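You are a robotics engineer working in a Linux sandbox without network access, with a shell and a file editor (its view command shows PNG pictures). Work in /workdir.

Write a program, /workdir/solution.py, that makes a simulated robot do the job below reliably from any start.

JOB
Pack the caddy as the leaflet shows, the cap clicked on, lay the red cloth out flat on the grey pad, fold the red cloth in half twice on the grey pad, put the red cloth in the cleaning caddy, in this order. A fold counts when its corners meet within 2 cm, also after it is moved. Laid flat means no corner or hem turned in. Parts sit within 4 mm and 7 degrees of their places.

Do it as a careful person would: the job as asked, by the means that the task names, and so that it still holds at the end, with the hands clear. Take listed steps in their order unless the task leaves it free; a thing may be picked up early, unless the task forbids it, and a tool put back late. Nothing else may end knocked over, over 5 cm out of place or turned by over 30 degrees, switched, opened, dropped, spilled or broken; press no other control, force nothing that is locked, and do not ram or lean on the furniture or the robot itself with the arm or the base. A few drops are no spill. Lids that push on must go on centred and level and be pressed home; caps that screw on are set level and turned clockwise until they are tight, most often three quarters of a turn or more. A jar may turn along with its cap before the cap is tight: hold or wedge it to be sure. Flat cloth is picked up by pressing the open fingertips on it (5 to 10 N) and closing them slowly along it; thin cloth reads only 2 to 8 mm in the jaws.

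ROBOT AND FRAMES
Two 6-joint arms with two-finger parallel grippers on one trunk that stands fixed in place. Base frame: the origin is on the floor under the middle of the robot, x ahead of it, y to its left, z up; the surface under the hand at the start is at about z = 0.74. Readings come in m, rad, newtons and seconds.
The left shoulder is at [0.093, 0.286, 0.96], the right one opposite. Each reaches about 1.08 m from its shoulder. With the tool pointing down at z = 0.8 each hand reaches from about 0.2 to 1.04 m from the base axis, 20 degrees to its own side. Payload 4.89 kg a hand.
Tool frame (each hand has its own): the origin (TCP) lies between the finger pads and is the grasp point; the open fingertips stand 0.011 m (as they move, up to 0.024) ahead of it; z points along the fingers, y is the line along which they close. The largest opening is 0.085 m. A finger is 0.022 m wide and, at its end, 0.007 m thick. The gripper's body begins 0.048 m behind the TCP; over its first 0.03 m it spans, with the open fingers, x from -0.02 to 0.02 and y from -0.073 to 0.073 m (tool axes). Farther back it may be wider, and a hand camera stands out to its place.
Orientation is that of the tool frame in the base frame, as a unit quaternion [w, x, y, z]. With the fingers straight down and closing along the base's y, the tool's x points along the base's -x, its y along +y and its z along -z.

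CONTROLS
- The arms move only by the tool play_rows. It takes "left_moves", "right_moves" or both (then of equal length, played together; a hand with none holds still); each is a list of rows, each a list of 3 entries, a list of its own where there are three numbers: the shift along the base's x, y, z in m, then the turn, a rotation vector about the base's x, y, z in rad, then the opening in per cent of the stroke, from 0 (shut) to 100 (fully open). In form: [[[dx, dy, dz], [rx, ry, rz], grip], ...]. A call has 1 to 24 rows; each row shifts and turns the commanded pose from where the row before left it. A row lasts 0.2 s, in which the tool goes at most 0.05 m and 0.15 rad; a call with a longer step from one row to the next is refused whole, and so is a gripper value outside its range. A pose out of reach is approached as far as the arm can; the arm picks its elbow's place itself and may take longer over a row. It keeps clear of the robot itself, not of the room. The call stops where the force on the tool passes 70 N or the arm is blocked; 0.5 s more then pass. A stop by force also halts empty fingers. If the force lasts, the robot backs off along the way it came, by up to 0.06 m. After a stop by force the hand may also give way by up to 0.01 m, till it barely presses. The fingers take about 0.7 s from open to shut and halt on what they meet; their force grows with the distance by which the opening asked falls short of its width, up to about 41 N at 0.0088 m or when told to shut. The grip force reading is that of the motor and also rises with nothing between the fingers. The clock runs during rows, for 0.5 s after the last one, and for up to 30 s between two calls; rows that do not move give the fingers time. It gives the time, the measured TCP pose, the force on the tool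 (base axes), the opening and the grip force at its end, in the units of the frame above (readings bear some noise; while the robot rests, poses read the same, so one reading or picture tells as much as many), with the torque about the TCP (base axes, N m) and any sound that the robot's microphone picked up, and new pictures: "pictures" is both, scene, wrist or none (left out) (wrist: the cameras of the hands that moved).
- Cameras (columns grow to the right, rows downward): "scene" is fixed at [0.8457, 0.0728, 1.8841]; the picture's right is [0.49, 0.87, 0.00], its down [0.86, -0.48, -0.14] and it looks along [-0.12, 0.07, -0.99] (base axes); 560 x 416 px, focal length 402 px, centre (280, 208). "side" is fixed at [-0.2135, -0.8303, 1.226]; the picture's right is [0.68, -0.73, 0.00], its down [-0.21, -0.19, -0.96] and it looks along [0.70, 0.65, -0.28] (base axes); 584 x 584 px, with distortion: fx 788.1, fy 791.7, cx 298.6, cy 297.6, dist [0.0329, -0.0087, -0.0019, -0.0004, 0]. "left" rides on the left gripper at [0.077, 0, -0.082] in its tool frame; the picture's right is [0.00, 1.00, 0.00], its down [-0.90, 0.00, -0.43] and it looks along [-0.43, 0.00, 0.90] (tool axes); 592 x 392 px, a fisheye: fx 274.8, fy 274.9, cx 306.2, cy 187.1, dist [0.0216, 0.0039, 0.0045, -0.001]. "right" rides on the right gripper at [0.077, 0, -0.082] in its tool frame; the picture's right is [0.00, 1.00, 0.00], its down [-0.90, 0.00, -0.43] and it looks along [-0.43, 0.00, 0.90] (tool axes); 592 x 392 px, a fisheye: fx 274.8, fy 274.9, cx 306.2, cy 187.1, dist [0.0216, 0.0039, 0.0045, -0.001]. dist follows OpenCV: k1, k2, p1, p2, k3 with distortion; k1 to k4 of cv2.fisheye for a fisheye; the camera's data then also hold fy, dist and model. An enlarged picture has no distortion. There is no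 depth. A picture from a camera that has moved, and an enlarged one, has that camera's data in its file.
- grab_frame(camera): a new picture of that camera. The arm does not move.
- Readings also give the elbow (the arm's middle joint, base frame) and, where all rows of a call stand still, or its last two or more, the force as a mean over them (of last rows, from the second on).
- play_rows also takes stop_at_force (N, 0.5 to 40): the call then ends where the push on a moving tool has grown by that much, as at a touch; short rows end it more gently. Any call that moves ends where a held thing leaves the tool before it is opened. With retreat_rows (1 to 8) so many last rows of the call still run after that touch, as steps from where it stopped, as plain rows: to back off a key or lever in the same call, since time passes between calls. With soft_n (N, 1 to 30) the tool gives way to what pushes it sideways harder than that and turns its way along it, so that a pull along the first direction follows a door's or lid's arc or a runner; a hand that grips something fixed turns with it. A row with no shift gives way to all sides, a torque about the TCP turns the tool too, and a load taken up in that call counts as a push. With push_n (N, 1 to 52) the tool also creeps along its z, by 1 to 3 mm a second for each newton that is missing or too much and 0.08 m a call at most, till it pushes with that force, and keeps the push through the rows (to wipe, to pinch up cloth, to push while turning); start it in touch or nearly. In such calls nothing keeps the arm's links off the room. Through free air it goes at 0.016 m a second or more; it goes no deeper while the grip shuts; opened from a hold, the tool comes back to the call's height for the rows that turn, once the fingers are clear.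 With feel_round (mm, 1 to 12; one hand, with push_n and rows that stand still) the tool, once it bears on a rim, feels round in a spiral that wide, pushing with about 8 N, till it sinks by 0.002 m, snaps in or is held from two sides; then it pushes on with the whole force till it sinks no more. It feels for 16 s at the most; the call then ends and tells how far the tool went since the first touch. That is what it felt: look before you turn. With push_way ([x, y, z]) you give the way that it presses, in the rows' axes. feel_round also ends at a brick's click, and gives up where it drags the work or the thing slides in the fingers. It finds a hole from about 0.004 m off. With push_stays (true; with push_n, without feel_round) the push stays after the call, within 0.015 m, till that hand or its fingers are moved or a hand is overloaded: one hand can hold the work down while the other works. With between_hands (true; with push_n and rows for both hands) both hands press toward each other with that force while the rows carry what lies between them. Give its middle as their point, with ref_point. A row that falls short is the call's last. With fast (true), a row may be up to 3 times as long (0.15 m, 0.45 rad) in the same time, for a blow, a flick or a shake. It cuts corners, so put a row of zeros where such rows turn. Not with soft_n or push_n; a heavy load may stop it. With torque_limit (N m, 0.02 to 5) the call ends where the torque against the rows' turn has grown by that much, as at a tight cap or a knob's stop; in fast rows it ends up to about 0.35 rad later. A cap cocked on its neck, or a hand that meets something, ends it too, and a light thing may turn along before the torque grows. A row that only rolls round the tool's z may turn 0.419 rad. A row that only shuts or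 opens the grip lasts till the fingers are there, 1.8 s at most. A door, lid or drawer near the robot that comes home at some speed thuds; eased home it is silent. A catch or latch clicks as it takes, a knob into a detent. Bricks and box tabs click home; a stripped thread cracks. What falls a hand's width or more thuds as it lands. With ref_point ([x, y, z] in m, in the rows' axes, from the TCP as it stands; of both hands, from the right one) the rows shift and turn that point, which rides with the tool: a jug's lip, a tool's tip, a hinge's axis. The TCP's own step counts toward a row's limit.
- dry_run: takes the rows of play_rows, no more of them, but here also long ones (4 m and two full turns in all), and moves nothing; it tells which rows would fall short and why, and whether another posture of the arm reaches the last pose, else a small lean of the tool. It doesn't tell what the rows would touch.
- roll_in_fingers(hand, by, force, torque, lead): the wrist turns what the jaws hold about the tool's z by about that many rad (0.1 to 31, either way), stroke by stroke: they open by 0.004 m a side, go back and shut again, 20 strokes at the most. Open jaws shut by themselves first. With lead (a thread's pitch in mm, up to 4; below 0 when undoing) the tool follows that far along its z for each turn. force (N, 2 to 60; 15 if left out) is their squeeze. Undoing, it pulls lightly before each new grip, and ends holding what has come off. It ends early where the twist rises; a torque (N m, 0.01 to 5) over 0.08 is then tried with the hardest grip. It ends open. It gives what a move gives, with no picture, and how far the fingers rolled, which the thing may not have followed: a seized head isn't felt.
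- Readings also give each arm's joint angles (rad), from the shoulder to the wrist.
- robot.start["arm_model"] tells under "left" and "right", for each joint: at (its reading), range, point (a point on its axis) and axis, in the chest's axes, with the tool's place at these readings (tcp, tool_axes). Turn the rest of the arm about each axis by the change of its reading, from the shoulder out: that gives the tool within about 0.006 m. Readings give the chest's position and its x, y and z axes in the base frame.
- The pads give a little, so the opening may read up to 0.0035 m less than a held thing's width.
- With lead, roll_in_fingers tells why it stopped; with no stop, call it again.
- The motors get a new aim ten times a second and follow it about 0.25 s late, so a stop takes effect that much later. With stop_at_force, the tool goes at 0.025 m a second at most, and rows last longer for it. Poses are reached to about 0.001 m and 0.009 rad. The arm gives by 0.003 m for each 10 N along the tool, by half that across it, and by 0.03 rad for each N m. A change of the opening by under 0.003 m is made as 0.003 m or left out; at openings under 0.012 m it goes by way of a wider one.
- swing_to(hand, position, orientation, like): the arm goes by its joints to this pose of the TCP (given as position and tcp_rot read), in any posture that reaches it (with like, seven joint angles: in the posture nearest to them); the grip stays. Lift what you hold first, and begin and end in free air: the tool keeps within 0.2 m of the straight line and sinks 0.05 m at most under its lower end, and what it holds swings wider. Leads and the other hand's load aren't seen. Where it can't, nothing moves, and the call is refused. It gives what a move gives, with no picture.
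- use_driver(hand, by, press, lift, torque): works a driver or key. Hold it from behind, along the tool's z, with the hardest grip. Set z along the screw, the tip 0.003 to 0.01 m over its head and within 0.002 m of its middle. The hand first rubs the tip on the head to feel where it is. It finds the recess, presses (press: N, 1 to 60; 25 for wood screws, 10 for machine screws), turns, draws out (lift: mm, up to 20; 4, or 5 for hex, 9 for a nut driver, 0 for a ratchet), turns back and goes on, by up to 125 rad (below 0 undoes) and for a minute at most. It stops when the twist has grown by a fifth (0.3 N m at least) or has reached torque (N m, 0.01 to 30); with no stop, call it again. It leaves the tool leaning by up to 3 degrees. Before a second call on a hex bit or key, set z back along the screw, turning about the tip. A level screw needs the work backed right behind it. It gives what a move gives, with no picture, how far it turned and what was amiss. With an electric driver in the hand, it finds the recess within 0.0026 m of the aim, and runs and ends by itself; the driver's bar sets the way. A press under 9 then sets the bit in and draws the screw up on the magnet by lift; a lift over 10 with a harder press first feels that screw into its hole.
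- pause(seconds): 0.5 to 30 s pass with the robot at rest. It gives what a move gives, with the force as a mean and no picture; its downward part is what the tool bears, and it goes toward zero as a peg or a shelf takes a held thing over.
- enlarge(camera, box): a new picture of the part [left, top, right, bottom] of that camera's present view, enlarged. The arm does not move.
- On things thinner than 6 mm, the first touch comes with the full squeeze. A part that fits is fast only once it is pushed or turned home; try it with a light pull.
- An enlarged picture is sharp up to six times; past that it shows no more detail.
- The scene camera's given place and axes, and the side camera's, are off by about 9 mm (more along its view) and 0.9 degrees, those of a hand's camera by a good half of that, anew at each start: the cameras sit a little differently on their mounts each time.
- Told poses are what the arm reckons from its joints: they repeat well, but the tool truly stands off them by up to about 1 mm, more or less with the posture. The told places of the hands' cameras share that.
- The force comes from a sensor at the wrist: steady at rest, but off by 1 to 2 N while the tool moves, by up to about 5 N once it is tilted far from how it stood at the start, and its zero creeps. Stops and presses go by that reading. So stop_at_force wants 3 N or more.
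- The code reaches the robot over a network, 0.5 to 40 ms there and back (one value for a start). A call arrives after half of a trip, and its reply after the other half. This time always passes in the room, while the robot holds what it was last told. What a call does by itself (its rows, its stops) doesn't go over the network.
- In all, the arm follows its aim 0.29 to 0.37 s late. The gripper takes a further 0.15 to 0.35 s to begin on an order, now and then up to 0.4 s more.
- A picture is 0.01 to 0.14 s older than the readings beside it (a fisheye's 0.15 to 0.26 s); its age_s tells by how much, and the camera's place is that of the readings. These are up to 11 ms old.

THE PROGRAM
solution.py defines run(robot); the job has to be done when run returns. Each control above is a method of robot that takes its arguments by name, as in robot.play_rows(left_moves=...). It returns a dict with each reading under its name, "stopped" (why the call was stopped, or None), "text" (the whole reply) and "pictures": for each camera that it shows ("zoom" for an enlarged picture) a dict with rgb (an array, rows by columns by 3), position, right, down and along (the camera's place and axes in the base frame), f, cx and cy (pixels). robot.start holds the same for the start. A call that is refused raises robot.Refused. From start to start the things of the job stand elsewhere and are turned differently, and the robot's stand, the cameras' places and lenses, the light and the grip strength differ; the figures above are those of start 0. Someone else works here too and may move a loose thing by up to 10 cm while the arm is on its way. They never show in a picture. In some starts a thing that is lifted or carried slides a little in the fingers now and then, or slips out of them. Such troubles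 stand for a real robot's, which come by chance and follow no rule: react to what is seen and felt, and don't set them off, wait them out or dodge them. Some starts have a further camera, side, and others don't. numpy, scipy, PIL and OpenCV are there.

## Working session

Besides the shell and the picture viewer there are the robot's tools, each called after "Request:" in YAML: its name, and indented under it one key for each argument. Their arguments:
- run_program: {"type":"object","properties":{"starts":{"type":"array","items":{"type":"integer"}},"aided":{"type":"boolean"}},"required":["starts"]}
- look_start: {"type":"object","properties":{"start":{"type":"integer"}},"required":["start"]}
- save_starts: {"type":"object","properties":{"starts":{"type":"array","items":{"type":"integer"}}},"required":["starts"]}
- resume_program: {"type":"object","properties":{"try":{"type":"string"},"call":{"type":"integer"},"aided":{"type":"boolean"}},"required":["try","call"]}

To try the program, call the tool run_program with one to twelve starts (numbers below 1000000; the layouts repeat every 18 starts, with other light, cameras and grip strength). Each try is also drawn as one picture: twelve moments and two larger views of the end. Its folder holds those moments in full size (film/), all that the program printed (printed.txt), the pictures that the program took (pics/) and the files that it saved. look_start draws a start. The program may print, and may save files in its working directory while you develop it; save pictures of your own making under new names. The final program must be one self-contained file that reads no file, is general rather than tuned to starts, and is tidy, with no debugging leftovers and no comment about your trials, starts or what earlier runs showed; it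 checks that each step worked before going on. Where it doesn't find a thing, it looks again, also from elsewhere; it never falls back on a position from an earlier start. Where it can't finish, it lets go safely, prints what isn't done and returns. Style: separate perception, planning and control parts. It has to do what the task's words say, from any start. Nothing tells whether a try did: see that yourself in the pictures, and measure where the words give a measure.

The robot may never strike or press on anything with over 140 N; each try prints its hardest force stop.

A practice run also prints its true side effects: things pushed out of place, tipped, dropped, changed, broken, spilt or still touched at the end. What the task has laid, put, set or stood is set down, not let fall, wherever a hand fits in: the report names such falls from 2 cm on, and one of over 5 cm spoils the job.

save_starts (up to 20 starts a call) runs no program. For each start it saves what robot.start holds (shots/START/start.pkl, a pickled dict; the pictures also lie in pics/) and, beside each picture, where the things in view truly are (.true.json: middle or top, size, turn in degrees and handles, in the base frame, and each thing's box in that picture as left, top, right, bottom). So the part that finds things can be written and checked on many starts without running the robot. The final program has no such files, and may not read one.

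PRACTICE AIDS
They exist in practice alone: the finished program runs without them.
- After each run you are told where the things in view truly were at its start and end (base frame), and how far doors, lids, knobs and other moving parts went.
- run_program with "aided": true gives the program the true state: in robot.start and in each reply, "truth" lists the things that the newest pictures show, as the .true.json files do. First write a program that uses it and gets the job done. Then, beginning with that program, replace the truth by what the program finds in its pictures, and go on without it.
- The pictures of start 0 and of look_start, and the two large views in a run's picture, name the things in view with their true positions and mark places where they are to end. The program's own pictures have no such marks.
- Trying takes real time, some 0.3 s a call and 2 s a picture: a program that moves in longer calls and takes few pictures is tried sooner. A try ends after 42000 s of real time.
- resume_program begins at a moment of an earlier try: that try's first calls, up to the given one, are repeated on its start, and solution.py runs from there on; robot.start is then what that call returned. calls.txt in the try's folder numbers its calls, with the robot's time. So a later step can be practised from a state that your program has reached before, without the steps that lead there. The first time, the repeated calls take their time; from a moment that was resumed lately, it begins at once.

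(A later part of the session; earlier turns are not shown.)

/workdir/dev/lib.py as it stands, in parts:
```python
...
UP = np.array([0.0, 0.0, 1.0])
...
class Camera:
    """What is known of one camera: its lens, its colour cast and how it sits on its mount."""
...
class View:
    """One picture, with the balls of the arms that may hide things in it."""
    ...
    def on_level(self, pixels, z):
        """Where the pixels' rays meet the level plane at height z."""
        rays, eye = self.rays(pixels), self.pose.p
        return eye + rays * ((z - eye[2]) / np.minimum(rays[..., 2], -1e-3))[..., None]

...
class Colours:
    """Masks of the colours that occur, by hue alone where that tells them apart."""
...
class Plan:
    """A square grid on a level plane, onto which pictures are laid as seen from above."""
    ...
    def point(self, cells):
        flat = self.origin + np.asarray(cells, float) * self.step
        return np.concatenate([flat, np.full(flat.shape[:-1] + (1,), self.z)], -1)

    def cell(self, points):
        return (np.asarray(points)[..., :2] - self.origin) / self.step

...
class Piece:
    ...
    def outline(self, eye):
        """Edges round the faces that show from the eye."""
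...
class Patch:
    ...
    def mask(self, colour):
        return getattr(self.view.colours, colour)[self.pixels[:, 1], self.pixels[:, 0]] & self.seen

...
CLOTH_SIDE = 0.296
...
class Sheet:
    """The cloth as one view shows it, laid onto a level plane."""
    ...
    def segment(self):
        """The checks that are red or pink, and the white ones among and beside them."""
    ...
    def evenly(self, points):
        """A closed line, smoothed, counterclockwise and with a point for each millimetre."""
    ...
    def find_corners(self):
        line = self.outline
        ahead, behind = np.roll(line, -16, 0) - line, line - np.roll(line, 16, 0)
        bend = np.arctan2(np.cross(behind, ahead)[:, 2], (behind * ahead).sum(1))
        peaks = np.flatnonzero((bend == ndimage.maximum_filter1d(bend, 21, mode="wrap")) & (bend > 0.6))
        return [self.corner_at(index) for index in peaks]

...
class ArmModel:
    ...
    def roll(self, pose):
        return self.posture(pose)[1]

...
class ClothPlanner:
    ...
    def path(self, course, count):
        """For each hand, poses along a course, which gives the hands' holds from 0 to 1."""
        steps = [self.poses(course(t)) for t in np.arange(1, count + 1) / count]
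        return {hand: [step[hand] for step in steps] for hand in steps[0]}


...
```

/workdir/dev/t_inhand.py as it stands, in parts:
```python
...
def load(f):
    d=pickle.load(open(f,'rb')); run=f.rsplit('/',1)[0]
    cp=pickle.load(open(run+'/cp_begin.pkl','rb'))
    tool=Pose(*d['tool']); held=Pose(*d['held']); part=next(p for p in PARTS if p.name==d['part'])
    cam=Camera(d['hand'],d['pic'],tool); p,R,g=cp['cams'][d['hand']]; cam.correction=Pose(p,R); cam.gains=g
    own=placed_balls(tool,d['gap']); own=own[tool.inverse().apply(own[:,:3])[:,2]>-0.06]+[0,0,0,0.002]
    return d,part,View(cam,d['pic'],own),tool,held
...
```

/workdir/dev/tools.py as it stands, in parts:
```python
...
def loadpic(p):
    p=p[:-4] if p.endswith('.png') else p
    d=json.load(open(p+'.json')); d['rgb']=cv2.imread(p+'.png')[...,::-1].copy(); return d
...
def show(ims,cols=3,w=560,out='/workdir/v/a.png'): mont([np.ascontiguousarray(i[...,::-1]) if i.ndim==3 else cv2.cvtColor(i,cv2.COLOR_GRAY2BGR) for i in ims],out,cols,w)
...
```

```bash
cd /workdir; cat dev/src/75_pack.py; cat runs/025_start13/log.txt | cut -c1-230 | grep -v '^    t' | head -60; ls runs/014_start13 runs/015_start13 runs/016_start13
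```

```text
# ======================================================================================
# Control: packing the caddy
# ======================================================================================

CAP_DEPTH = 0.026


class Packer:
    """Takes each part to its seat."""

    def __init__(self, rig, room, survey):
        self.rig, self.room, self.survey = rig, room, survey

    def pack(self, part):
        room, planner = self.room, PartPlanner(part, self.rig.arms, self.room)
        problem = "it does not get there"
        for _ in range(14):
            try:
                if part not in room.loose:
                    self.survey.find(part)
                if self.in_seat(part) and self.finish(part):
                    room.packed.add(part)
                    del room.loose[part]
                    return
                if part is CAP and not self.survey.cap_known:
                    self.survey.check_cap()
                transfer = planner.first_transfer(room.loose[part])
                log(part.name, transfer.hand, transfer.source.p, transfer.target.p, round(transfer.cost, 1), transfer.grasp.width, transfer.grasp.depth)  #D
                if self.pick(part, transfer):
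                    self.deliver(part, transfer)
            except Trouble as trouble:
                problem = trouble
                log("TROUBLE", trouble)  #D
                self.recover(part, planner)
        raise Trouble("the %s is not packed: %s" % (part.name, problem))

    def in_seat(self, part, proud=0.025):
        """Whether the part stands in its place, at most this much too high."""
        pose, seat = self.room.loose[part], self.room.seat(part)
        return (np.linalg.norm((pose.p - seat.p)[:2]) < 0.007 and pose.p[2] - seat.p[2] < proud
                and part.offset(pose, seat)[1] < 0.14)

    def finish(self, part):
        """Presses the cap on, or a part home that stands proud; tells whether it then sits well."""
        if part is CAP or not self.in_seat(part, 0.004):
            self.press(part, (20.0, 35.0, 50.0) if part is CAP else (8.0,))
            self.room.loose.pop(part)
            self.survey.check_seat(part)
            if part not in self.room.loose:
                raise Trouble("the %s has left its place" % part.name)
        return self.in_seat(part, 0.005)

    def pick(self, part, transfer):
        """Takes the part up, unless it turns out to be elsewhere."""
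        rig, hand, grasp, source = self.rig, transfer.hand, transfer.grasp, transfer.source
        rig.park(other_hand(hand))
        for high in (True, False):
            ready = backed_off(source @ grasp.tool, STAND_OFF)
            if high:
                lowest = placed_balls(ready, STROKE)[:, 2].min()
                ready = rig.arms[hand].drawn_in(ready.raised(max(self.room.table + 0.16 - lowest, 0.03)))
            rig.travel(hand, ready, grasp.opening)
            source = part.nearest_twin(self.survey.check_loose(hand, part), source)
            shift, twist = part.offset(source, transfer.source)
            if shift > 0.012 or twist > 0.2:
                return False
        tool = source @ grasp.tool
        rig.move({hand: backed_off(tool, STAND_OFF - 0.01)})
        if rig.move({hand: tool}, step=0.005, stop_at_force=8.0):
            raise Trouble("the fingers met something on their way to the %s" % part.name)
        del self.room.loose[part]
        rig.grip({hand: grasp.closing})
        held = rig.pose(hand).inverse() @ source
        rig.loads[hand] = (part, grasp.tool.inverse().shifted((held.p - grasp.tool.inverse().p) * [1, 0, 1]))
        log("  held", part.name, off(rig, part, rig.pose(hand) @ rig.loads[hand][1]))  #D
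        self.check_grip(hand, grasp)
        rig.move({hand: rig.pose(hand).raised(0.045)}, step=0.015)
        self.check_grip(hand, grasp)
        return True

    def holding(self, hand):
        return self.rig.squeeze(hand) > 3.0 and self.rig.gap(hand) > self.rig.asked[hand] + 0.0008

    def check_grip(self, hand, grasp):
        if not self.holding(hand) or self.rig.gap(hand) > grasp.width + 0.003:
            part, self.rig.loads[hand] = self.rig.loads[hand][0], None
            raise Trouble("the fingers do not hold the %s" % part.name)

    def carrying(self, hand, pose):
        """The tool's pose that puts the held part at this pose."""
        return pose @ self.rig.loads[hand][1].inverse()

    def deliver(self, part, transfer):
        """Puts the held part where the transfer ends."""
        if np.linalg.norm(transfer.target.p - self.room.seat(part).p) > 0.03:
            self.set_down(transfer.hand, transfer.target, transfer.grasp.opening)
        else:
            self.insert(transfer.hand, part, transfer)
            self.release(transfer.hand, transfer.grasp.width + 0.014)
            self.survey.check_seat(part)

    def set_down(self, hand, target, opening):
        rig = self.rig
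        tool = self.carrying(hand, target)
        rig.travel(hand, tool.raised(SLIDE + 0.015))
        if not rig.move({hand: tool.raised(0.005)}, step=0.004, stop_at_force=4.0):
            rig.move({hand: tool.raised(-0.006)}, step=0.0015, stop_at_force=3.0)
        part = rig.loads[hand][0]
        self.room.loose[part], self.survey.views[part] = target, []
        self.release(hand, opening)

    def release(self, hand, opening):
        rig = self.rig
        rig.grip({hand: opening})
        rig.loads[hand] = None
        rig.move({hand: rig.arms[hand].drawn_in(backed_off(rig.pose(hand), STAND_OFF))}, step=0.02)

    def insert(self, hand, part, transfer):
        rig, room = self.rig, self.room
        depth = CAP_DEPTH if part is CAP else Caddy.SOCKET_DEPTH

        def seated():
            return self.carrying(hand, part.nearest_twin(room.seat(part), transfer.target))

        for _ in range(2):
            for _ in range(3):
                rig.travel(hand, seated().raised(depth + SLIDE + 0.005))
                self.check_grip(hand, transfer.grasp)
                if self.survey.check_caddy(hand, room.seat(part).raised(depth).p) < 0.01:
                    break
            if self.lower(hand, seated(), depth):
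                return
            rig.move({hand: rig.pose(hand).raised(SLIDE)}, step=0.01)
        raise Trouble("the %s does not go into its place" % part.name)

    def lower(self, hand, seated, depth):
        """Lowers the held part by touch, as it may have slid down in the fingers; tells if it went in."""
        rig = self.rig

        def height():
            return rig.pose(hand).p[2] - seated.p[2]

        rig.move({hand: seated.raised(depth + SLIDE)}, step=0.01)
        touched = (rig.move({hand: seated.raised(depth + 0.005)}, step=0.004, stop_at_force=4.0)
                   or rig.move({hand: seated.raised(depth - 0.008)}, step=0.0015, stop_at_force=4.0))
        rim = max(height(), depth)
        log("  lowered", touched, round(1000 * height(), 1))  #D
        if touched and not rig.heard("snap"):
            rig.grip({hand: rig.asked[hand]}, rows=2, push_n=9.0, feel_round=3.0, push_way=[0, 0, -1])
        if rig.heard("snap"):
            return True
        if height() > rim - 0.0015:
            return False
        rig.move({hand: rig.pose(hand).raised(0.006 - height())}, step=0.004, stop_at_force=12.0)
        if rig.heard("snap"):
            return True
        rig.move({hand: rig.pose(hand).raised(-0.004 - height())}, step=0.0015, stop_at_force=8.0)
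        log("  down", round(1000 * height(), 1))  #D
        return rig.heard("snap") or height() < rim - 0.004

    def press(self, part, forces):
        """Presses a part home with the shut fingertips, harder and harder until it clicks."""
        rig, room = self.rig, self.room

        def on_top():
            top = room.seat(part).raised(part.size[2] / 2 + finger_reach(0.0)).p
            return Pose(top, tool_axes(rig.arms["right"].outward(top)))

        rig.park("left")
        rig.travel("right", on_top().raised(0.06), 0.0)
        self.survey.check_caddy("right", room.seat(part).p)
        rig.move({"right": on_top().raised(0.035)}, step=0.02)
        if not rig.move({"right": on_top().raised(0.008)}, step=0.004, stop_at_force=4.0):
            rig.move({"right": on_top().raised(-0.005)}, step=0.002, stop_at_force=4.0)
        for force in forces:
            rig.grip({"right": 0.0}, rows=6, push_n=force)
            if rig.heard("snap", "click"):
                break
        rig.move({"right": on_top().raised(0.06)}, step=0.02)

    def recover(self, part, planner):
        """Frees the hands after trouble, and forgets where the part was."""
        rig = self.rig
        for hand in HANDS:
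            if rig.loads[hand] and self.holding(hand):
                self.set_aside(hand, part, planner)
            elif np.linalg.norm(rig.pose(hand).p - PARKING[hand].p) > 0.01:
                self.release(hand, min(rig.gap(hand) + 0.015, STROKE))
        self.room.loose.pop(part, None)

    def set_aside(self, hand, part, planner):
        rig = self.rig
        grasp = Grasp(rig.loads[hand][1].inverse(), rig.gap(hand) + 0.005, 0.0, 0.019)
        self.set_down(hand, planner.resting_place(hand, grasp), grasp.opening)
overview caddy err [-0.5 -1.2  0.5] yaw -0.7/-90.0 heap (array([ 0.79  , -0.025 ,  0.7704]), array([0.1425, 0.1425, 0.03  ]))
SHEET 1 shifted area 0.957 true 0.95 [[0.931, 0.11, 0.745], [0.647, 0.111, 0.747], [0.656, -0.166, 0.766], [0.898, -0.146, 0.765]] chosen [] real 156
  QUAD [[935, -176], [940, 119], [647, 111], [642, -174]] len [295. 293. 285. 293.] blunt [25. 14.  2. 11.] dents [20.  9.  8. 20.] bulge 3
pat F 6.5 off 2 z 0.7457
  CORNERS pressed 3 t544 0.96 [[931, 110, 745], [647, 111, 747], [647, -181, 745], [898, -146, 765]]
  CORNERS patted 3 t548 0.96 [[931, 110, 745], [647, 111, 747], [650, -175, 760], [898, -146, 765]]
pat F 6.4 off 10 z 0.7459
  CORNERS pressed 0 t560 0.97 [[931, 110, 745], [647, 111, 747], [650, -175, 760], [934, -171, 751]]
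  CORNERS patted 0 t563 0.96 [[931, 110, 745], [647, 111, 747], [650, -175, 760], [925, -165, 766]]
pat F 6.5 off -5 z 0.7454
  CORNERS pressed 1 t580 0.97 [[935, 116, 745], [647, 111, 747], [650, -175, 760], [925, -165, 766]]
  CORNERS patted 1 t584 0.97 [[934, 115, 745], [647, 111, 747], [650, -175, 760], [925, -165, 766]]
pat F 6.6 off 14 z 0.7459
  CORNERS pressed 0 t602 0.97 [[934, 115, 745], [647, 111, 747], [650, -175, 760], [934, -171, 751]]
  CORNERS patted 0 t606 0.97 [[934, 115, 745], [647, 111, 747], [650, -175, 760], [925, -165, 766]]
overview caddy err [-0.5 -1.1  0.5] yaw -0.7/-90.0 heap (array([ 0.79  , -0.025 ,  0.7704]), array([0.1425, 0.1425, 0.03  ]))
SHEET 2 ironed area 0.972 true 0.97 [[0.934, 0.115, 0.745], [0.647, 0.111, 0.747], [0.65, -0.175, 0.76], [0.925, -0.165, 0.766]] chosen [] real 506
  QUAD [[935, -176], [940, 119], [647, 111], [642, -175]] len [295. 293. 286. 293.] blunt [5. 8. 2. 7.] dents [5. 5. 5. 5.] bulge 5
  HUNG span 0.000 l gap 0.0 gf 25 corner1 in tool [-199. -385.  282.] r gap 0.0 gf 23 corner2 in tool [-203.  323.  265.] [array([-1. ,  0.7,  1.3]), array([-0.2, -0.3, -0.3])]
runs/014_start13:
calls.txt
cp.pkl
film
film.png
log.txt
pics
printed.txt
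sheet01.png
sheet02.png
sheet03.png
sheet04.png
sheet05.png
sheet06.png
sheet07.png
solution.py

runs/015_start13:
calls.txt
cp.pkl
film
film.png
log.txt
pics
printed.txt
sheet01.png
sheet02.png
sheet03.png
sheet04.png
sheet05.png
solution.py
tip001_l_press.png
tip002_r_press.png
tip003_l_lift.png
tip004_r_lift.png
tip005_l_down.png
tip006_r_down.png
tip007_l_open.png
tip008_r_open.png
tip009_l_up.png
tip010_r_up.png
tip011_l_press.png
tip012_r_press.png
tip013_l_lift.png
tip014_r_lift.png
tip015_l_down.png
tip016_r_down.png
tip017_l_open.png
tip018_r_open.png
tip019_l_up.png
tip020_r_up.png

runs/016_start13:
calls.txt
cp.pkl
film
film.png
log.txt
pics
printed.txt
sheet01.png
sheet02.png
sheet03.png
solution.py
tip001_l_press.png
tip002_r_press.png
tip003_l_lift.png
tip004_r_lift.png
tip005_l_down.png
tip006_r_down.png
tip007_l_open.png
tip008_r_open.png
tip009_l_up.png
tip010_r_up.png
tip011_l_press.png
tip012_r_press.png
tip013_l_lift.png
tip014_r_lift.png
```

```bash
cd /workdir; cat dev/t_heaps.py dev/t_sheet.py dev/t_plan.py dev/tools.py dev/mont.py; ls v | head -50
```

```text
from tools import *
out=[]
for s in range(18):
    T=json.load(open(glob.glob(f'/workdir/shots/{s}/pics/*scene.true.json')[0]))
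    T=T if isinstance(T,list) else T.get('things',T)
    c=[t for t in T if t['name']=='red cloth']
    if not c: print(s,'hidden'); continue
    c=c[0]; oc=np.array(c['own_corners']); m=np.array(c['centre'])
    print(s,m,c['lies_open'],((oc-m)*1000).round().astype(int).tolist())
from tools import *
import time
def draw_sheet(S,txt='',marks=()):
    im=np.clip(S.rgb*1.4,0,255).astype(np.uint8).copy()
    if len(S.outline): cv2.polylines(im,[S.plan.cell(S.outline).round().astype(np.int32)],True,(255,255,0),1)
    im=np.ascontiguousarray(im.transpose(1,0,2)[::-1,::-1])
    H,W=im.shape[:2]
    def px(p): c=S.plan.cell(p); return (int(W-1-c[1]),int(H-1-c[0]))
    for c in S.corners:
        cv2.line(im,px(c.p),px(c.p+0.02*c.out),(0,255,255),1)
        cv2.putText(im,'%d'%(100*c.likeness),px(c.p+0.03*c.out),0,0.6,(0,255,0) if c.likeness>0.5 else (255,255,255),2)
    for p,col in marks: cv2.circle(im,px(np.array(p)),5,col,2)
    cv2.putText(im,txt+' %.0f%%'%(100*S.area/CLOTH_SIDE**2),(5,22),0,0.65,(255,255,0),2)
    return im
if __name__=='__main__':
    ims=[]
    for r,n in [('005_start0',25),('005_start3',24),('005_start4',25),('005_start9',25),('006_start0',44),('005_start0',1),('005_start3',1),('005_start4',1),('005_start9',1),('005_start3',10),('005_start4',10),('006_start0',26)]:
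        cam=Camera('scene',loadpic(f'/workdir/runs/005_{r[4:]}/pics/000_scene.png')); v=View(cam,loadpic(f'/workdir/runs/{r}/pics/{n:03d}_zoom.png'))
        c=v.on_level(v.lens.size/2.,0.745); t0=time.time()
        S=Sheet(v,c,0.52 if n>1 else 0.4); ims.append(draw_sheet(S,r)); print(r,v.lens.size,'%.2fs'%(time.time()-t0))
    show(ims,4,440)
from tools import *
import time
for s in map(int,sys.argv[1:]):
    st=pickle.load(open(f'/workdir/shots/{s}/start.pkl','rb')); R=FakeRig(st)
    T={}
    for f in glob.glob(f'/workdir/shots/{s}/pics/*.true.json'):
        d=json.load(open(f))
        for t in (d if isinstance(d,list) else d['things']):
            T.setdefault(t['name'],{}).update(t)
    room=Room(); room.pad=Pose(T['grey pad']['top']); c=T['cleaning caddy']
    room.caddy=Pose(room.pad.p+[-0.01,-0.31,-0.004]); room.leaflet=spot_leaflet(R.view('scene',st['pictures']['scene']),room.pad)
    room.leaflet=Box(Pose(room.pad.apply([0.2,0,0]),turn([0,0.55,0]))@Pose([0.05,0,0.16]),(0.1,0.46,0.38))
    cl=T['red cloth']; room.heap=Box(Pose(cl['centre']),(0.16,0.22,0.06))
    for p in PARTS:
        t=T[p.name]; yaw=math.radians(t.get('yaw',0))
        R0=p.rests[0]
        if p is BRUSH:
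            R0=turn([-math.pi/2,0,0]).T; yaw=wrap(yaw-math.pi/2,math.pi)
        room.loose[p]=p.resting(turn(UP*yaw)@R0,t['centre'],0.74)
    print(s,room.pad.p)
    for p in PARTS:
        pl=PartPlanner(p,R.arms,room)
        for k in range(4):
            t0=time.time()
            try: tr=pl.first_transfer(room.loose[p])
            except Trouble as e: print('   !!!!!',e,room.loose[p].p); break
            a,b=tr.source@tr.grasp.tool,tr.target@tr.grasp.tool; arm=R.arms[tr.hand]; t1=time.time()
            other=R.arms['left' if tr.hand=='right' else 'right'].balls(Pose([0.45,0.5 if tr.hand=='right' else -0.5,1.05],tool_axes()),0.085)
            final=np.linalg.norm(tr.target.p-room.seat(p).p)<0.001
            try: rt=plan_route(arm,a.raised(0.045),b.raised(0.069 if final else 0.045),tr.grasp.width,room,other,(p,tr.grasp.tool.inverse())); top=max(q.p[2] for q in rt)
            except Trouble as e: top=-1; rt=[]
            ln=lambda q:round(math.degrees(math.acos(-q.R[2,2])))
            print(f'  {p.name:14s}{tr.hand:6s} cost {tr.cost:.1f} w {tr.grasp.width} d {tr.grasp.depth} from {a.p.round(3)} lean {ln(a)} roll {arm.roll(a):.1f} to {b.p.round(3)} lean {ln(b)} roll {arm.roll(b):.1f} top {top:.3f} n {len(rt)} {t1-t0:.1f}s {time.time()-t1:.1f}s')
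            if final: break
            room.loose[p]=tr.target
        del room.loose[p]; room.packed.add(p)
import sys,pickle,json,glob; sys.path.insert(0,'/workdir/dev')
from lib import *
from mont import mont
np.set_printoptions(precision=4, suppress=True, linewidth=150)
def loadpic(p):
    p=p[:-4] if p.endswith('.png') else p
    d=json.load(open(p+'.json')); d['rgb']=cv2.imread(p+'.png')[...,::-1].copy(); return d
def pic(r): return next(iter(r['pictures'].values()))
def DD(s): return pickle.load(open(f'/workdir/runs/008_start{s}/D.pkl','rb'))
def truth(reading, name, key='centre'):
    for t in reading.get('truth', []):
        if t['name'] == name and key in t: return t
def show(ims,cols=3,w=560,out='/workdir/v/a.png'): mont([np.ascontiguousarray(i[...,::-1]) if i.ndim==3 else cv2.cvtColor(i,cv2.COLOR_GRAY2BGR) for i in ims],out,cols,w)
class FakeRig:
    def __init__(s,start):
        s.arms={h:ArmModel(start['arm_model'][h],np.array(start['chest position'])) for h in HANDS}
        s.cams={n:Camera(n,p,s.pose(start,n) if n in HANDS else None) for n,p in start['pictures'].items()}
    def pose(s,r,h):
        w,x,y,z=r[h+'_tcp_rot']; return Pose(r[h+'_position'],Rotation.from_quat([x,y,z,w]).as_matrix())
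    def view(s,cam,r,gap=0.085):
        p=pic(r) if 'pictures' in r else r
        if cam in HANDS:
            tool=told_pose(p)@s.cams[cam].mount.inverse(); b=hand_balls(gap); b=b[b[:,0]<0.05]
            return View(s.cams[cam],p,np.column_stack([tool.apply(b[:,:3]),b[:,3]+0.002]))
        return View(s.cams[cam],p)
def draw(view,pose,edges,im=None,col=(255,0,255),k=1):
    im=np.clip(view.rgb*1.3,0,255).astype(np.uint8) if im is None else im
    if im.shape[1]==view.rgb.shape[1] and k>1: im=cv2.resize(im,None,fx=k,fy=k,interpolation=cv2.INTER_CUBIC)
    P=pose.apply(edges.points); P=P[view.shows(P)]
    for u in view.project(P): cv2.circle(im,tuple((((u+0.5)*k-0.5)*16).astype(int)),14,col,-1,cv2.LINE_AA,4)
    return im
def calib(s):
    D=DD(s); R=FakeRig(D['start'])
    views=[R.view(h,D[h+k]) for h in HANDS for k in '01234' if h+k in D]
    pad=Pad.spot(R.view('right',D['right3']))
    p,sh=calibrate(pad,views,0.05)
    sc=R.view('scene',D['scene']); aim_camera(sc,Pad.spot(sc).p,p.p)
    p,sh2=calibrate(p,[R.view('scene',D['scene_pad'])],1e-5)
    return D,R,p,sh+sh2,views,pad
import sys,cv2,numpy as np,glob
def mont(files,out,cols=3,w=560):
    ims=[]
    for f in files:
        im=cv2.imread(f) if isinstance(f,str) else f
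        h=int(im.shape[0]*w/im.shape[1]); im=cv2.resize(im,(w,h),interpolation=cv2.INTER_AREA if w<im.shape[1] else cv2.INTER_CUBIC)
        if isinstance(f,str): cv2.putText(im,f.split('/')[-1][:-4],(3,14),0,0.5,(0,255,255),1)
        ims.append(im)
    rows=[]
    for i in range(0,len(ims),cols):
        r=ims[i:i+cols]; H=max(x.shape[0] for x in r)
        r=[np.pad(x,((0,H-x.shape[0]),(0,0),(0,0))) for x in r]
        while len(r)<cols: r.append(np.zeros((H,w,3),np.uint8))
        rows.append(np.hstack(r))
    cv2.imwrite(out,np.vstack(rows))
if __name__=='__main__':
    mont(sys.argv[4:],sys.argv[1],int(sys.argv[2]),int(sys.argv[3]))
a.png
b.png
m0.png
m1.png
m2.png
```

```bash
cd /workdir; python3 dev/mont.py v/a.png 5 370 runs/014_start13/sheet0[1-7].png runs/015_start13/sheet0[1-5].png runs/016_start13/sheet0[1-3].png; cd dev; python3 t_heaps.py
```

```text
0 [0.791 0.266 0.763] 0.21 [[-34, 96, -18], [38, 37, -17], [-46, -125, -18], [-53, 34, -18]]
1 [0.766 0.156 0.76 ] 0.25 [[-24, 89, -19], [49, 41, -17], [-54, -120, -14], [-43, 54, -15]]
2 [0.778 0.311 0.758] 0.23 [[-22, 79, -17], [54, 49, -16], [-43, -136, -17], [-42, 35, -5]]
3 [0.752 0.245 0.761] 0.24 [[-22, 98, -20], [51, 41, -16], [-49, -122, -16], [-43, 36, -20]]
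4 [0.792 0.27  0.763] 0.16 [[-21, 95, -18], [46, 38, -20], [-64, -118, -18], [-27, 45, 22]]
5 [0.798 0.196 0.758] 0.24 [[-16, 100, -17], [52, 39, -10], [-47, -122, -13], [-38, 45, -15]]
6 [0.85  0.258 0.76 ] 0.26 [[-58, 81, -19], [27, 49, -11], [9, -138, -19], [-64, 32, -15]]
7 [0.764 0.298 0.761] 0.23 [[-27, 85, -20], [44, 43, -13], [-54, -108, -15], [-35, 50, -18]]
8 [0.76  0.238 0.76 ] 0.25 [[-23, 83, -19], [48, 43, -12], [-58, -115, -15], [-35, 52, -17]]
9 [0.768 0.305 0.764] 0.24 [[-26, 104, -15], [28, 32, -18], [-56, -105, -23], [-43, 55, -8]]
10 [0.806 0.258 0.763] 0.24 [[5, 85, -21], [57, 30, -20], [-87, -90, -18], [-19, 65, -20]]
11 [0.761 0.42  0.761] 0.24 [[-25, 77, -20], [49, 46, -13], [-57, -108, -20], [-35, 52, -5]]
12 [0.763 0.275 0.763] 0.21 [[-38, 87, -22], [49, 47, -17], [-51, -109, -22], [-49, 39, -22]]
13 [0.777 0.235 0.761] 0.23 [[-8, 107, -18], [43, 27, -12], [-63, -104, -16], [-32, 51, -16]]
14 [0.77  0.326 0.76 ] 0.21 [[-18, 82, -19], [55, 41, -16], [-63, -119, -15], [-32, 37, -16]]
15 [0.785 0.144 0.76 ] 0.22 [[-25, 84, -19], [48, 57, -11], [-57, -117, -15], [-65, 29, -18]]
16 [0.749 0.262 0.758] 0.24 [[-20, 91, -17], [51, 48, -6], [-43, -130, -13], [-56, 30, -17]]
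17 [0.838 0.253 0.76 ] 0.22 [[-22, 106, -16], [34, 31, -12], [-54, -112, -15], [-39, 49, -5]]
```

View /workdir/v/a.png

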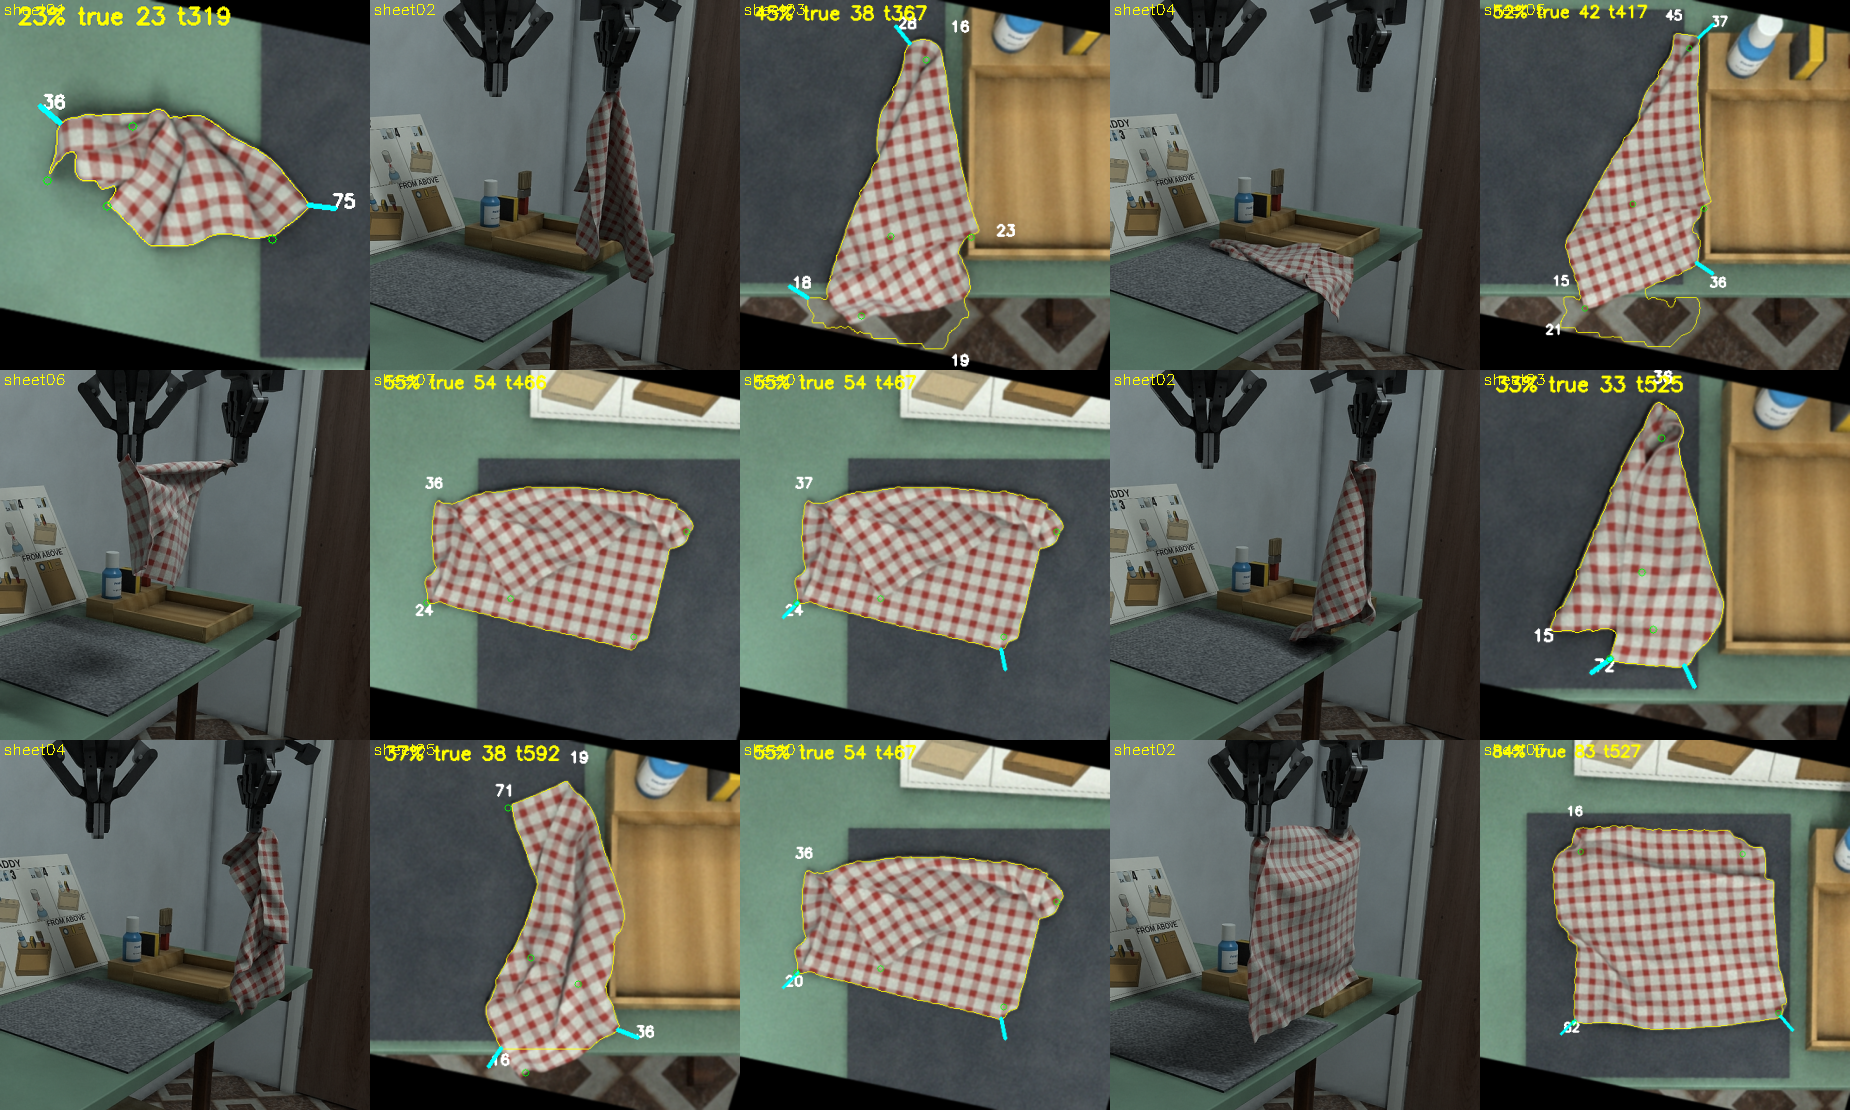

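```bash
cd /workdir; ls runs/025_start13/pics | tail -12; python3 dev/mont.py v/a.png 2 900 runs/025_start13/sheet02.png $(ls runs/025_start13/pics/*zoom.png | tail -2 | head -1); for r in runs/0*; do n=$(ls $r/pics/*zoom.png 2>/dev/null | wc -l); echo -n "$r:$n "; done
```

```text
414_scene.json
414_scene.png
417_scene.json
417_scene.png
418_zoom.json
418_zoom.png
419_zoom.json
419_zoom.png
420_side.json
420_side.png
421_zoom.json
421_zoom.png
runs/002_start1:7 runs/003_start1:7 runs/004_start1:8 runs/005_start0:4 runs/005_start3:4 runs/005_start4:4 runs/005_start9:4 runs/006_start0:4 runs/007_start0:17 runs/008_start1:16 runs/008_start11:17 runs/008_start18:15 runs/008_start22:17 runs/008_start35:14 runs/008_start5:15 runs/009_start0:81 runs/009_start1:74 runs/009_start2:82 runs/009_start3:76 runs/010_start0:75 runs/010_start10:146 runs/010_start11:60 runs/010_start12:109 runs/010_start13:89 runs/010_start3:153 runs/010_start4:152 runs/010_start5:80 runs/010_start6:152 runs/010_start7:77 runs/010_start8:192 runs/010_start9:62 runs/011_start13:0 runs/012_start13:20 runs/013_start12:57 runs/013_start13:39 runs/013_start3:46 runs/013_start4:45 runs/013_start8:41 runs/013_start9:43 runs/014_start13:11 runs/015_start13:29 runs/016_start13:20 runs/017_start13:8 runs/018_start13:5 runs/019_start13:2 runs/020_start13:6 runs/021_start13:17 runs/022_start13:4 runs/023_start13:19 runs/024_start13:11 runs/025_start13:13 
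```

View /workdir/v/a.png

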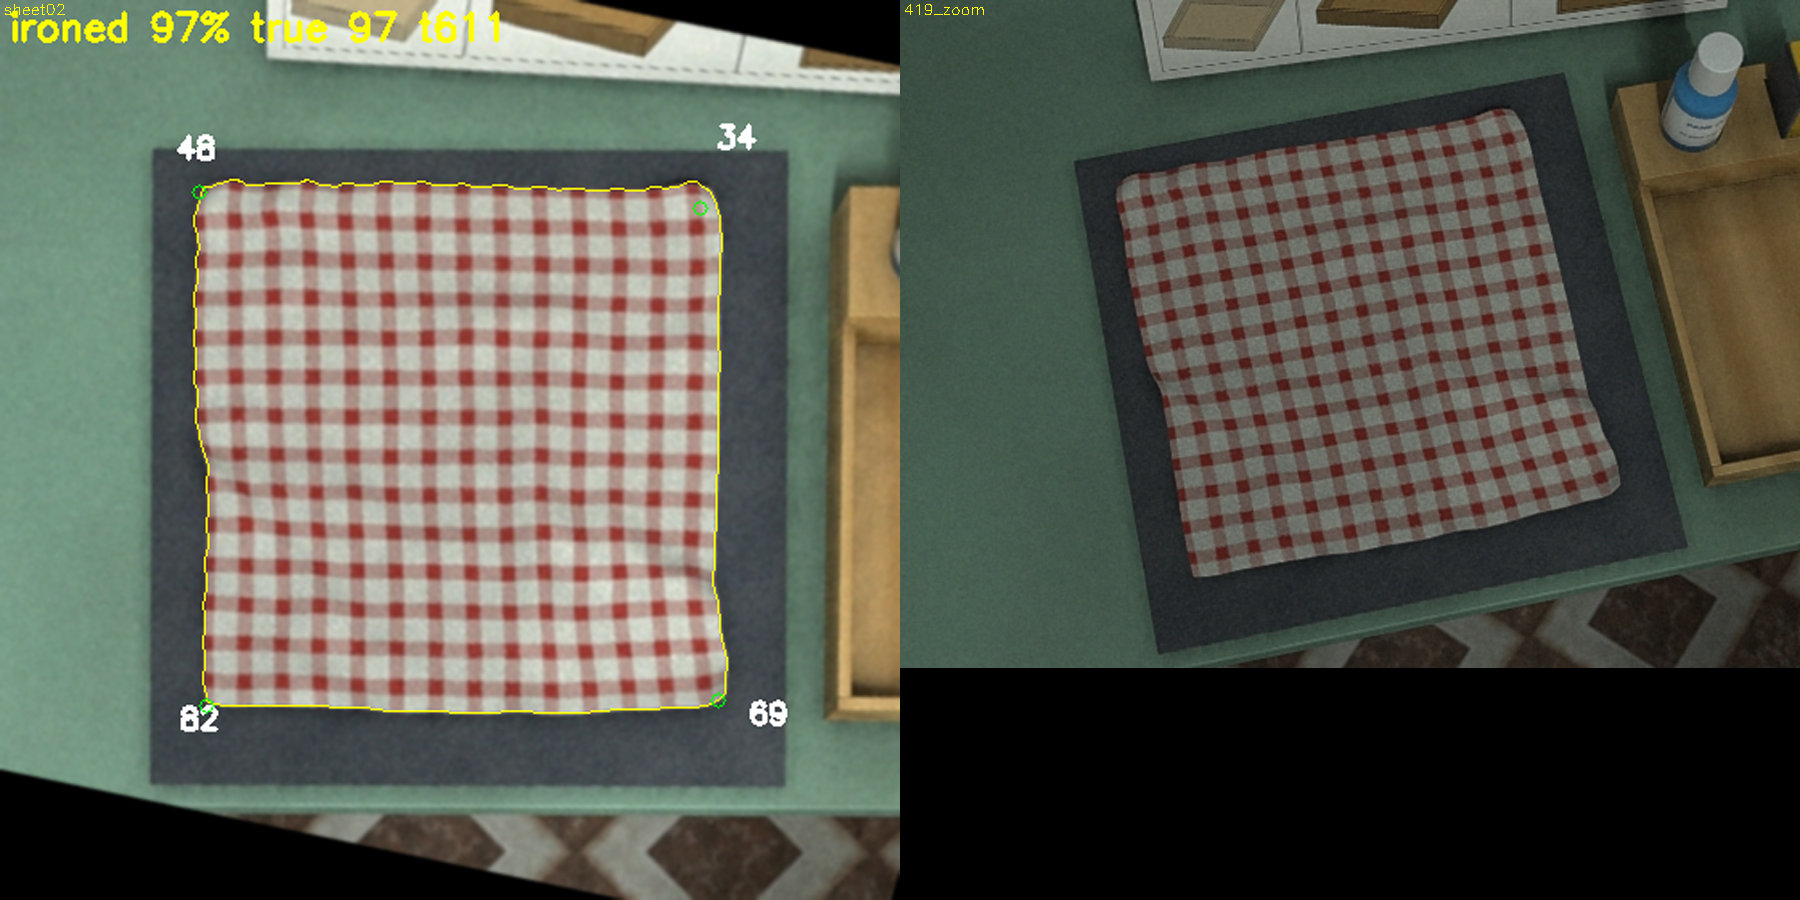

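```bash
cd /workdir/dev; cat > t_data.py <<'E'
from tools import *
import os
# collect scene zooms in which the cloth is whole
out=[]
for r in ['005_start0','005_start3','005_start4','005_start9','006_start0','007_start0','012_start13','014_start13','015_start13','016_start13','017_start13','021_start13','023_start13','024_start13']+['013_start%d'%s for s in (3,4,8,9,12)]:
    fs=sorted(glob.glob(f'/workdir/runs/{r}/pics/*_zoom.json')); sc=sorted(glob.glob(f'/workdir/runs/{r}/pics/*_scene.png'))[0]
    cam=Camera('scene',loadpic(sc)); got=0
    for f in fs:
        d=json.load(open(f))
        if d['position'][2]<1.6: continue
        p=loadpic(f[:-5]); v=View(cam,p); red=v.colours.red
        if red.mean()<0.004: continue
        px=np.array(np.nonzero(red)[::-1]).T; 
        if px.min()<8 or (px.max(0)>v.lens.size-8).any(): continue
        c=v.on_level(px.mean(0),0.746); 
        S=Sheet(v,c,0.5,np.array([[0.585,-1,0],[2,-1,0],[2,1,0],[0.585,1,0]]))
        if S.area<0.012: continue
        if out and out[-1][0]==r and abs(out[-1][2].area-S.area)<0.002 and np.linalg.norm(out[-1][2].outline.mean(0)-S.outline.mean(0))<0.01: continue
        out.append((r,os.path.basename(f),S)); print(r,f[-14:],round(S.area/CLOTH_SIDE**2,2))
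pickle.dump([(r,f,dict(rgb=S.rgb.astype(np.float16),seen=S.seen,origin=S.plan.origin,z=S.plan.z)) for r,f,S in out],open('t/sheets0.pkl','wb'))
E
grep -n "def within" -A8 src/*.py; python3 t_data.py
```

```text
src/30_fixtures.py:165:def within(outline, points, margin=0.0):
src/30_fixtures.py-166-    return (np.asarray(points)[..., :2] @ outline[:, :2].T + outline[:, 2] < margin).all(-1)
src/30_fixtures.py-167-
src/30_fixtures.py-168-
src/30_fixtures.py-169-def spot_heap(view, table, outline):
src/30_fixtures.py-170-    """A box round the cloth, however it lies."""
src/30_fixtures.py-171-    plan = Plan(at_height(WORK_AREA[0], table + 0.015), WORK_AREA[1], 0.005)
src/30_fixtures.py-172-    pink = Colours(plan.picture(view)).pink & plan.seen(view) & within(outline, plan.points)
src/30_fixtures.py-173-    labels, _ = ndimage.label(cv2.morphologyEx(pink.astype(np.uint8), cv2.MORPH_CLOSE, np.ones((5, 5))))
```

```bash
cd /workdir/dev; sed -i 's/np.array(\[\[0.585,-1,0\],\[2,-1,0\],\[2,1,0\],\[0.585,1,0\]\])/np.array([[-1,0,0.585]])/' t_data.py; python3 t_data.py
```

```text
005_start0 /001_zoom.json 0.21
005_start0 /025_zoom.json 0.5
005_start3 /001_zoom.json 0.23
005_start3 /010_zoom.json 0.31
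005_start4 /001_zoom.json 0.16
005_start4 /025_zoom.json 0.41
005_start9 /001_zoom.json 0.25
005_start9 /010_zoom.json 0.37
006_start0 /026_zoom.json 0.46
006_start0 /040_zoom.json 0.66
012_start13 /147_zoom.json 0.23
014_start13 /236_zoom.json 0.23
014_start13 /261_zoom.json 0.36
014_start13 /285_zoom.json 0.42
014_start13 /308_zoom.json 0.56
015_start13 /313_zoom.json 0.56
015_start13 /357_zoom.json 0.33
015_start13 /399_zoom.json 0.38
016_start13 /311_zoom.json 0.56
017_start13 /369_zoom.json 0.81
023_start13 /385_zoom.json 0.5
023_start13 /418_zoom.json 0.25
024_start13 /356_zoom.json 0.97
024_start13 /409_zoom.json 0.97
013_start3 /105_zoom.json 0.23
013_start4 /088_zoom.json 0.16
013_start9 /212_zoom.json 0.25
013_start12 /050_zoom.json 0.19
```

```bash
cd /workdir/dev; cat > t_hem.py <<'E'
from tools import *
def rebuild(d):
    S=Sheet.__new__(Sheet); n=d['rgb'].shape[0]
    S.plan=Plan(np.array([*(d['origin']+(n-1)*0.0005),d['z']]),n*0.001,0.001); S.rgb=d['rgb'].astype(np.float32); S.seen=d['seen']; S.colours=Colours(S.rgb)
    S.mask=S.segment(); S.area=S.mask.sum()*1e-6
    contour=cv2.findContours(S.mask,cv2.RETR_EXTERNAL,cv2.CHAIN_APPROX_NONE)[0][0]
    S.outline=S.evenly(S.plan.point(contour[:,0])); S.corners=S.find_corners(); return S
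def hemlike(S):
    line=ndimage.gaussian_filter1d(S.outline,6,axis=0,mode='wrap')
    t=np.roll(line,-1,0)-np.roll(line,1,0); t/=np.linalg.norm(t,axis=1,keepdims=True); inw=np.cross(UP,t)
    d=np.arange(0.003,0.0245,0.001)
    cells=S.plan.cell(line[:,None]+d[:,None]*inw[:,None]).astype(np.float32)
    r=cv2.remap(S.colours.redness.astype(np.float32),cells[...,0],cells[...,1],cv2.INTER_LINEAR)
    W=43
    sm=lambda a: ndimage.uniform_filter1d(a,W,axis=0,mode='wrap')
    g=sm(r); mean=g.mean(1); tot=sm((r*r).mean(1))-mean**2
    return 2*np.sqrt(np.maximum(g.var(1)*(sm(r.mean(1)**2)-mean**2),0))/(tot+1e-9)
if __name__=='__main__':
    ims=[]
    for r,f,d in pickle.load(open('t/sheets0.pkl','rb')):
        S=rebuild(d); h=hemlike(S)
        im=np.clip(S.rgb*200/np.percentile(S.rgb[S.mask>0],95),0,255).astype(np.uint8).copy()
        line=ndimage.gaussian_filter1d(S.outline,3,axis=0,mode='wrap'); t=np.roll(line,-1,0)-np.roll(line,1,0); t/=np.linalg.norm(t,axis=1,keepdims=True)
        for p,v in zip(line-0.006*np.cross(UP,t),h):
            if v>0.55: cv2.circle(im,tuple(S.plan.cell(p).round().astype(int).tolist()),2,(0,255,0) if v>0.8 else (255,255,0) if v>0.68 else (60,60,255),-1)
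        im=np.ascontiguousarray(im.transpose(1,0,2)[::-1,::-1][60:-60,60:-60]); cv2.putText(im,r[:3]+r[9:]+' '+f[:3],(5,20),0,0.6,(255,255,0),2); ims.append(im)
    show([ims[i] for i in (0,1,2,3,4,5,6,7,8,9,10,12,13,14,16,17,19,20,21,22)],5,380)
E
python3 t_hem.py
```

```text
(no output)
```

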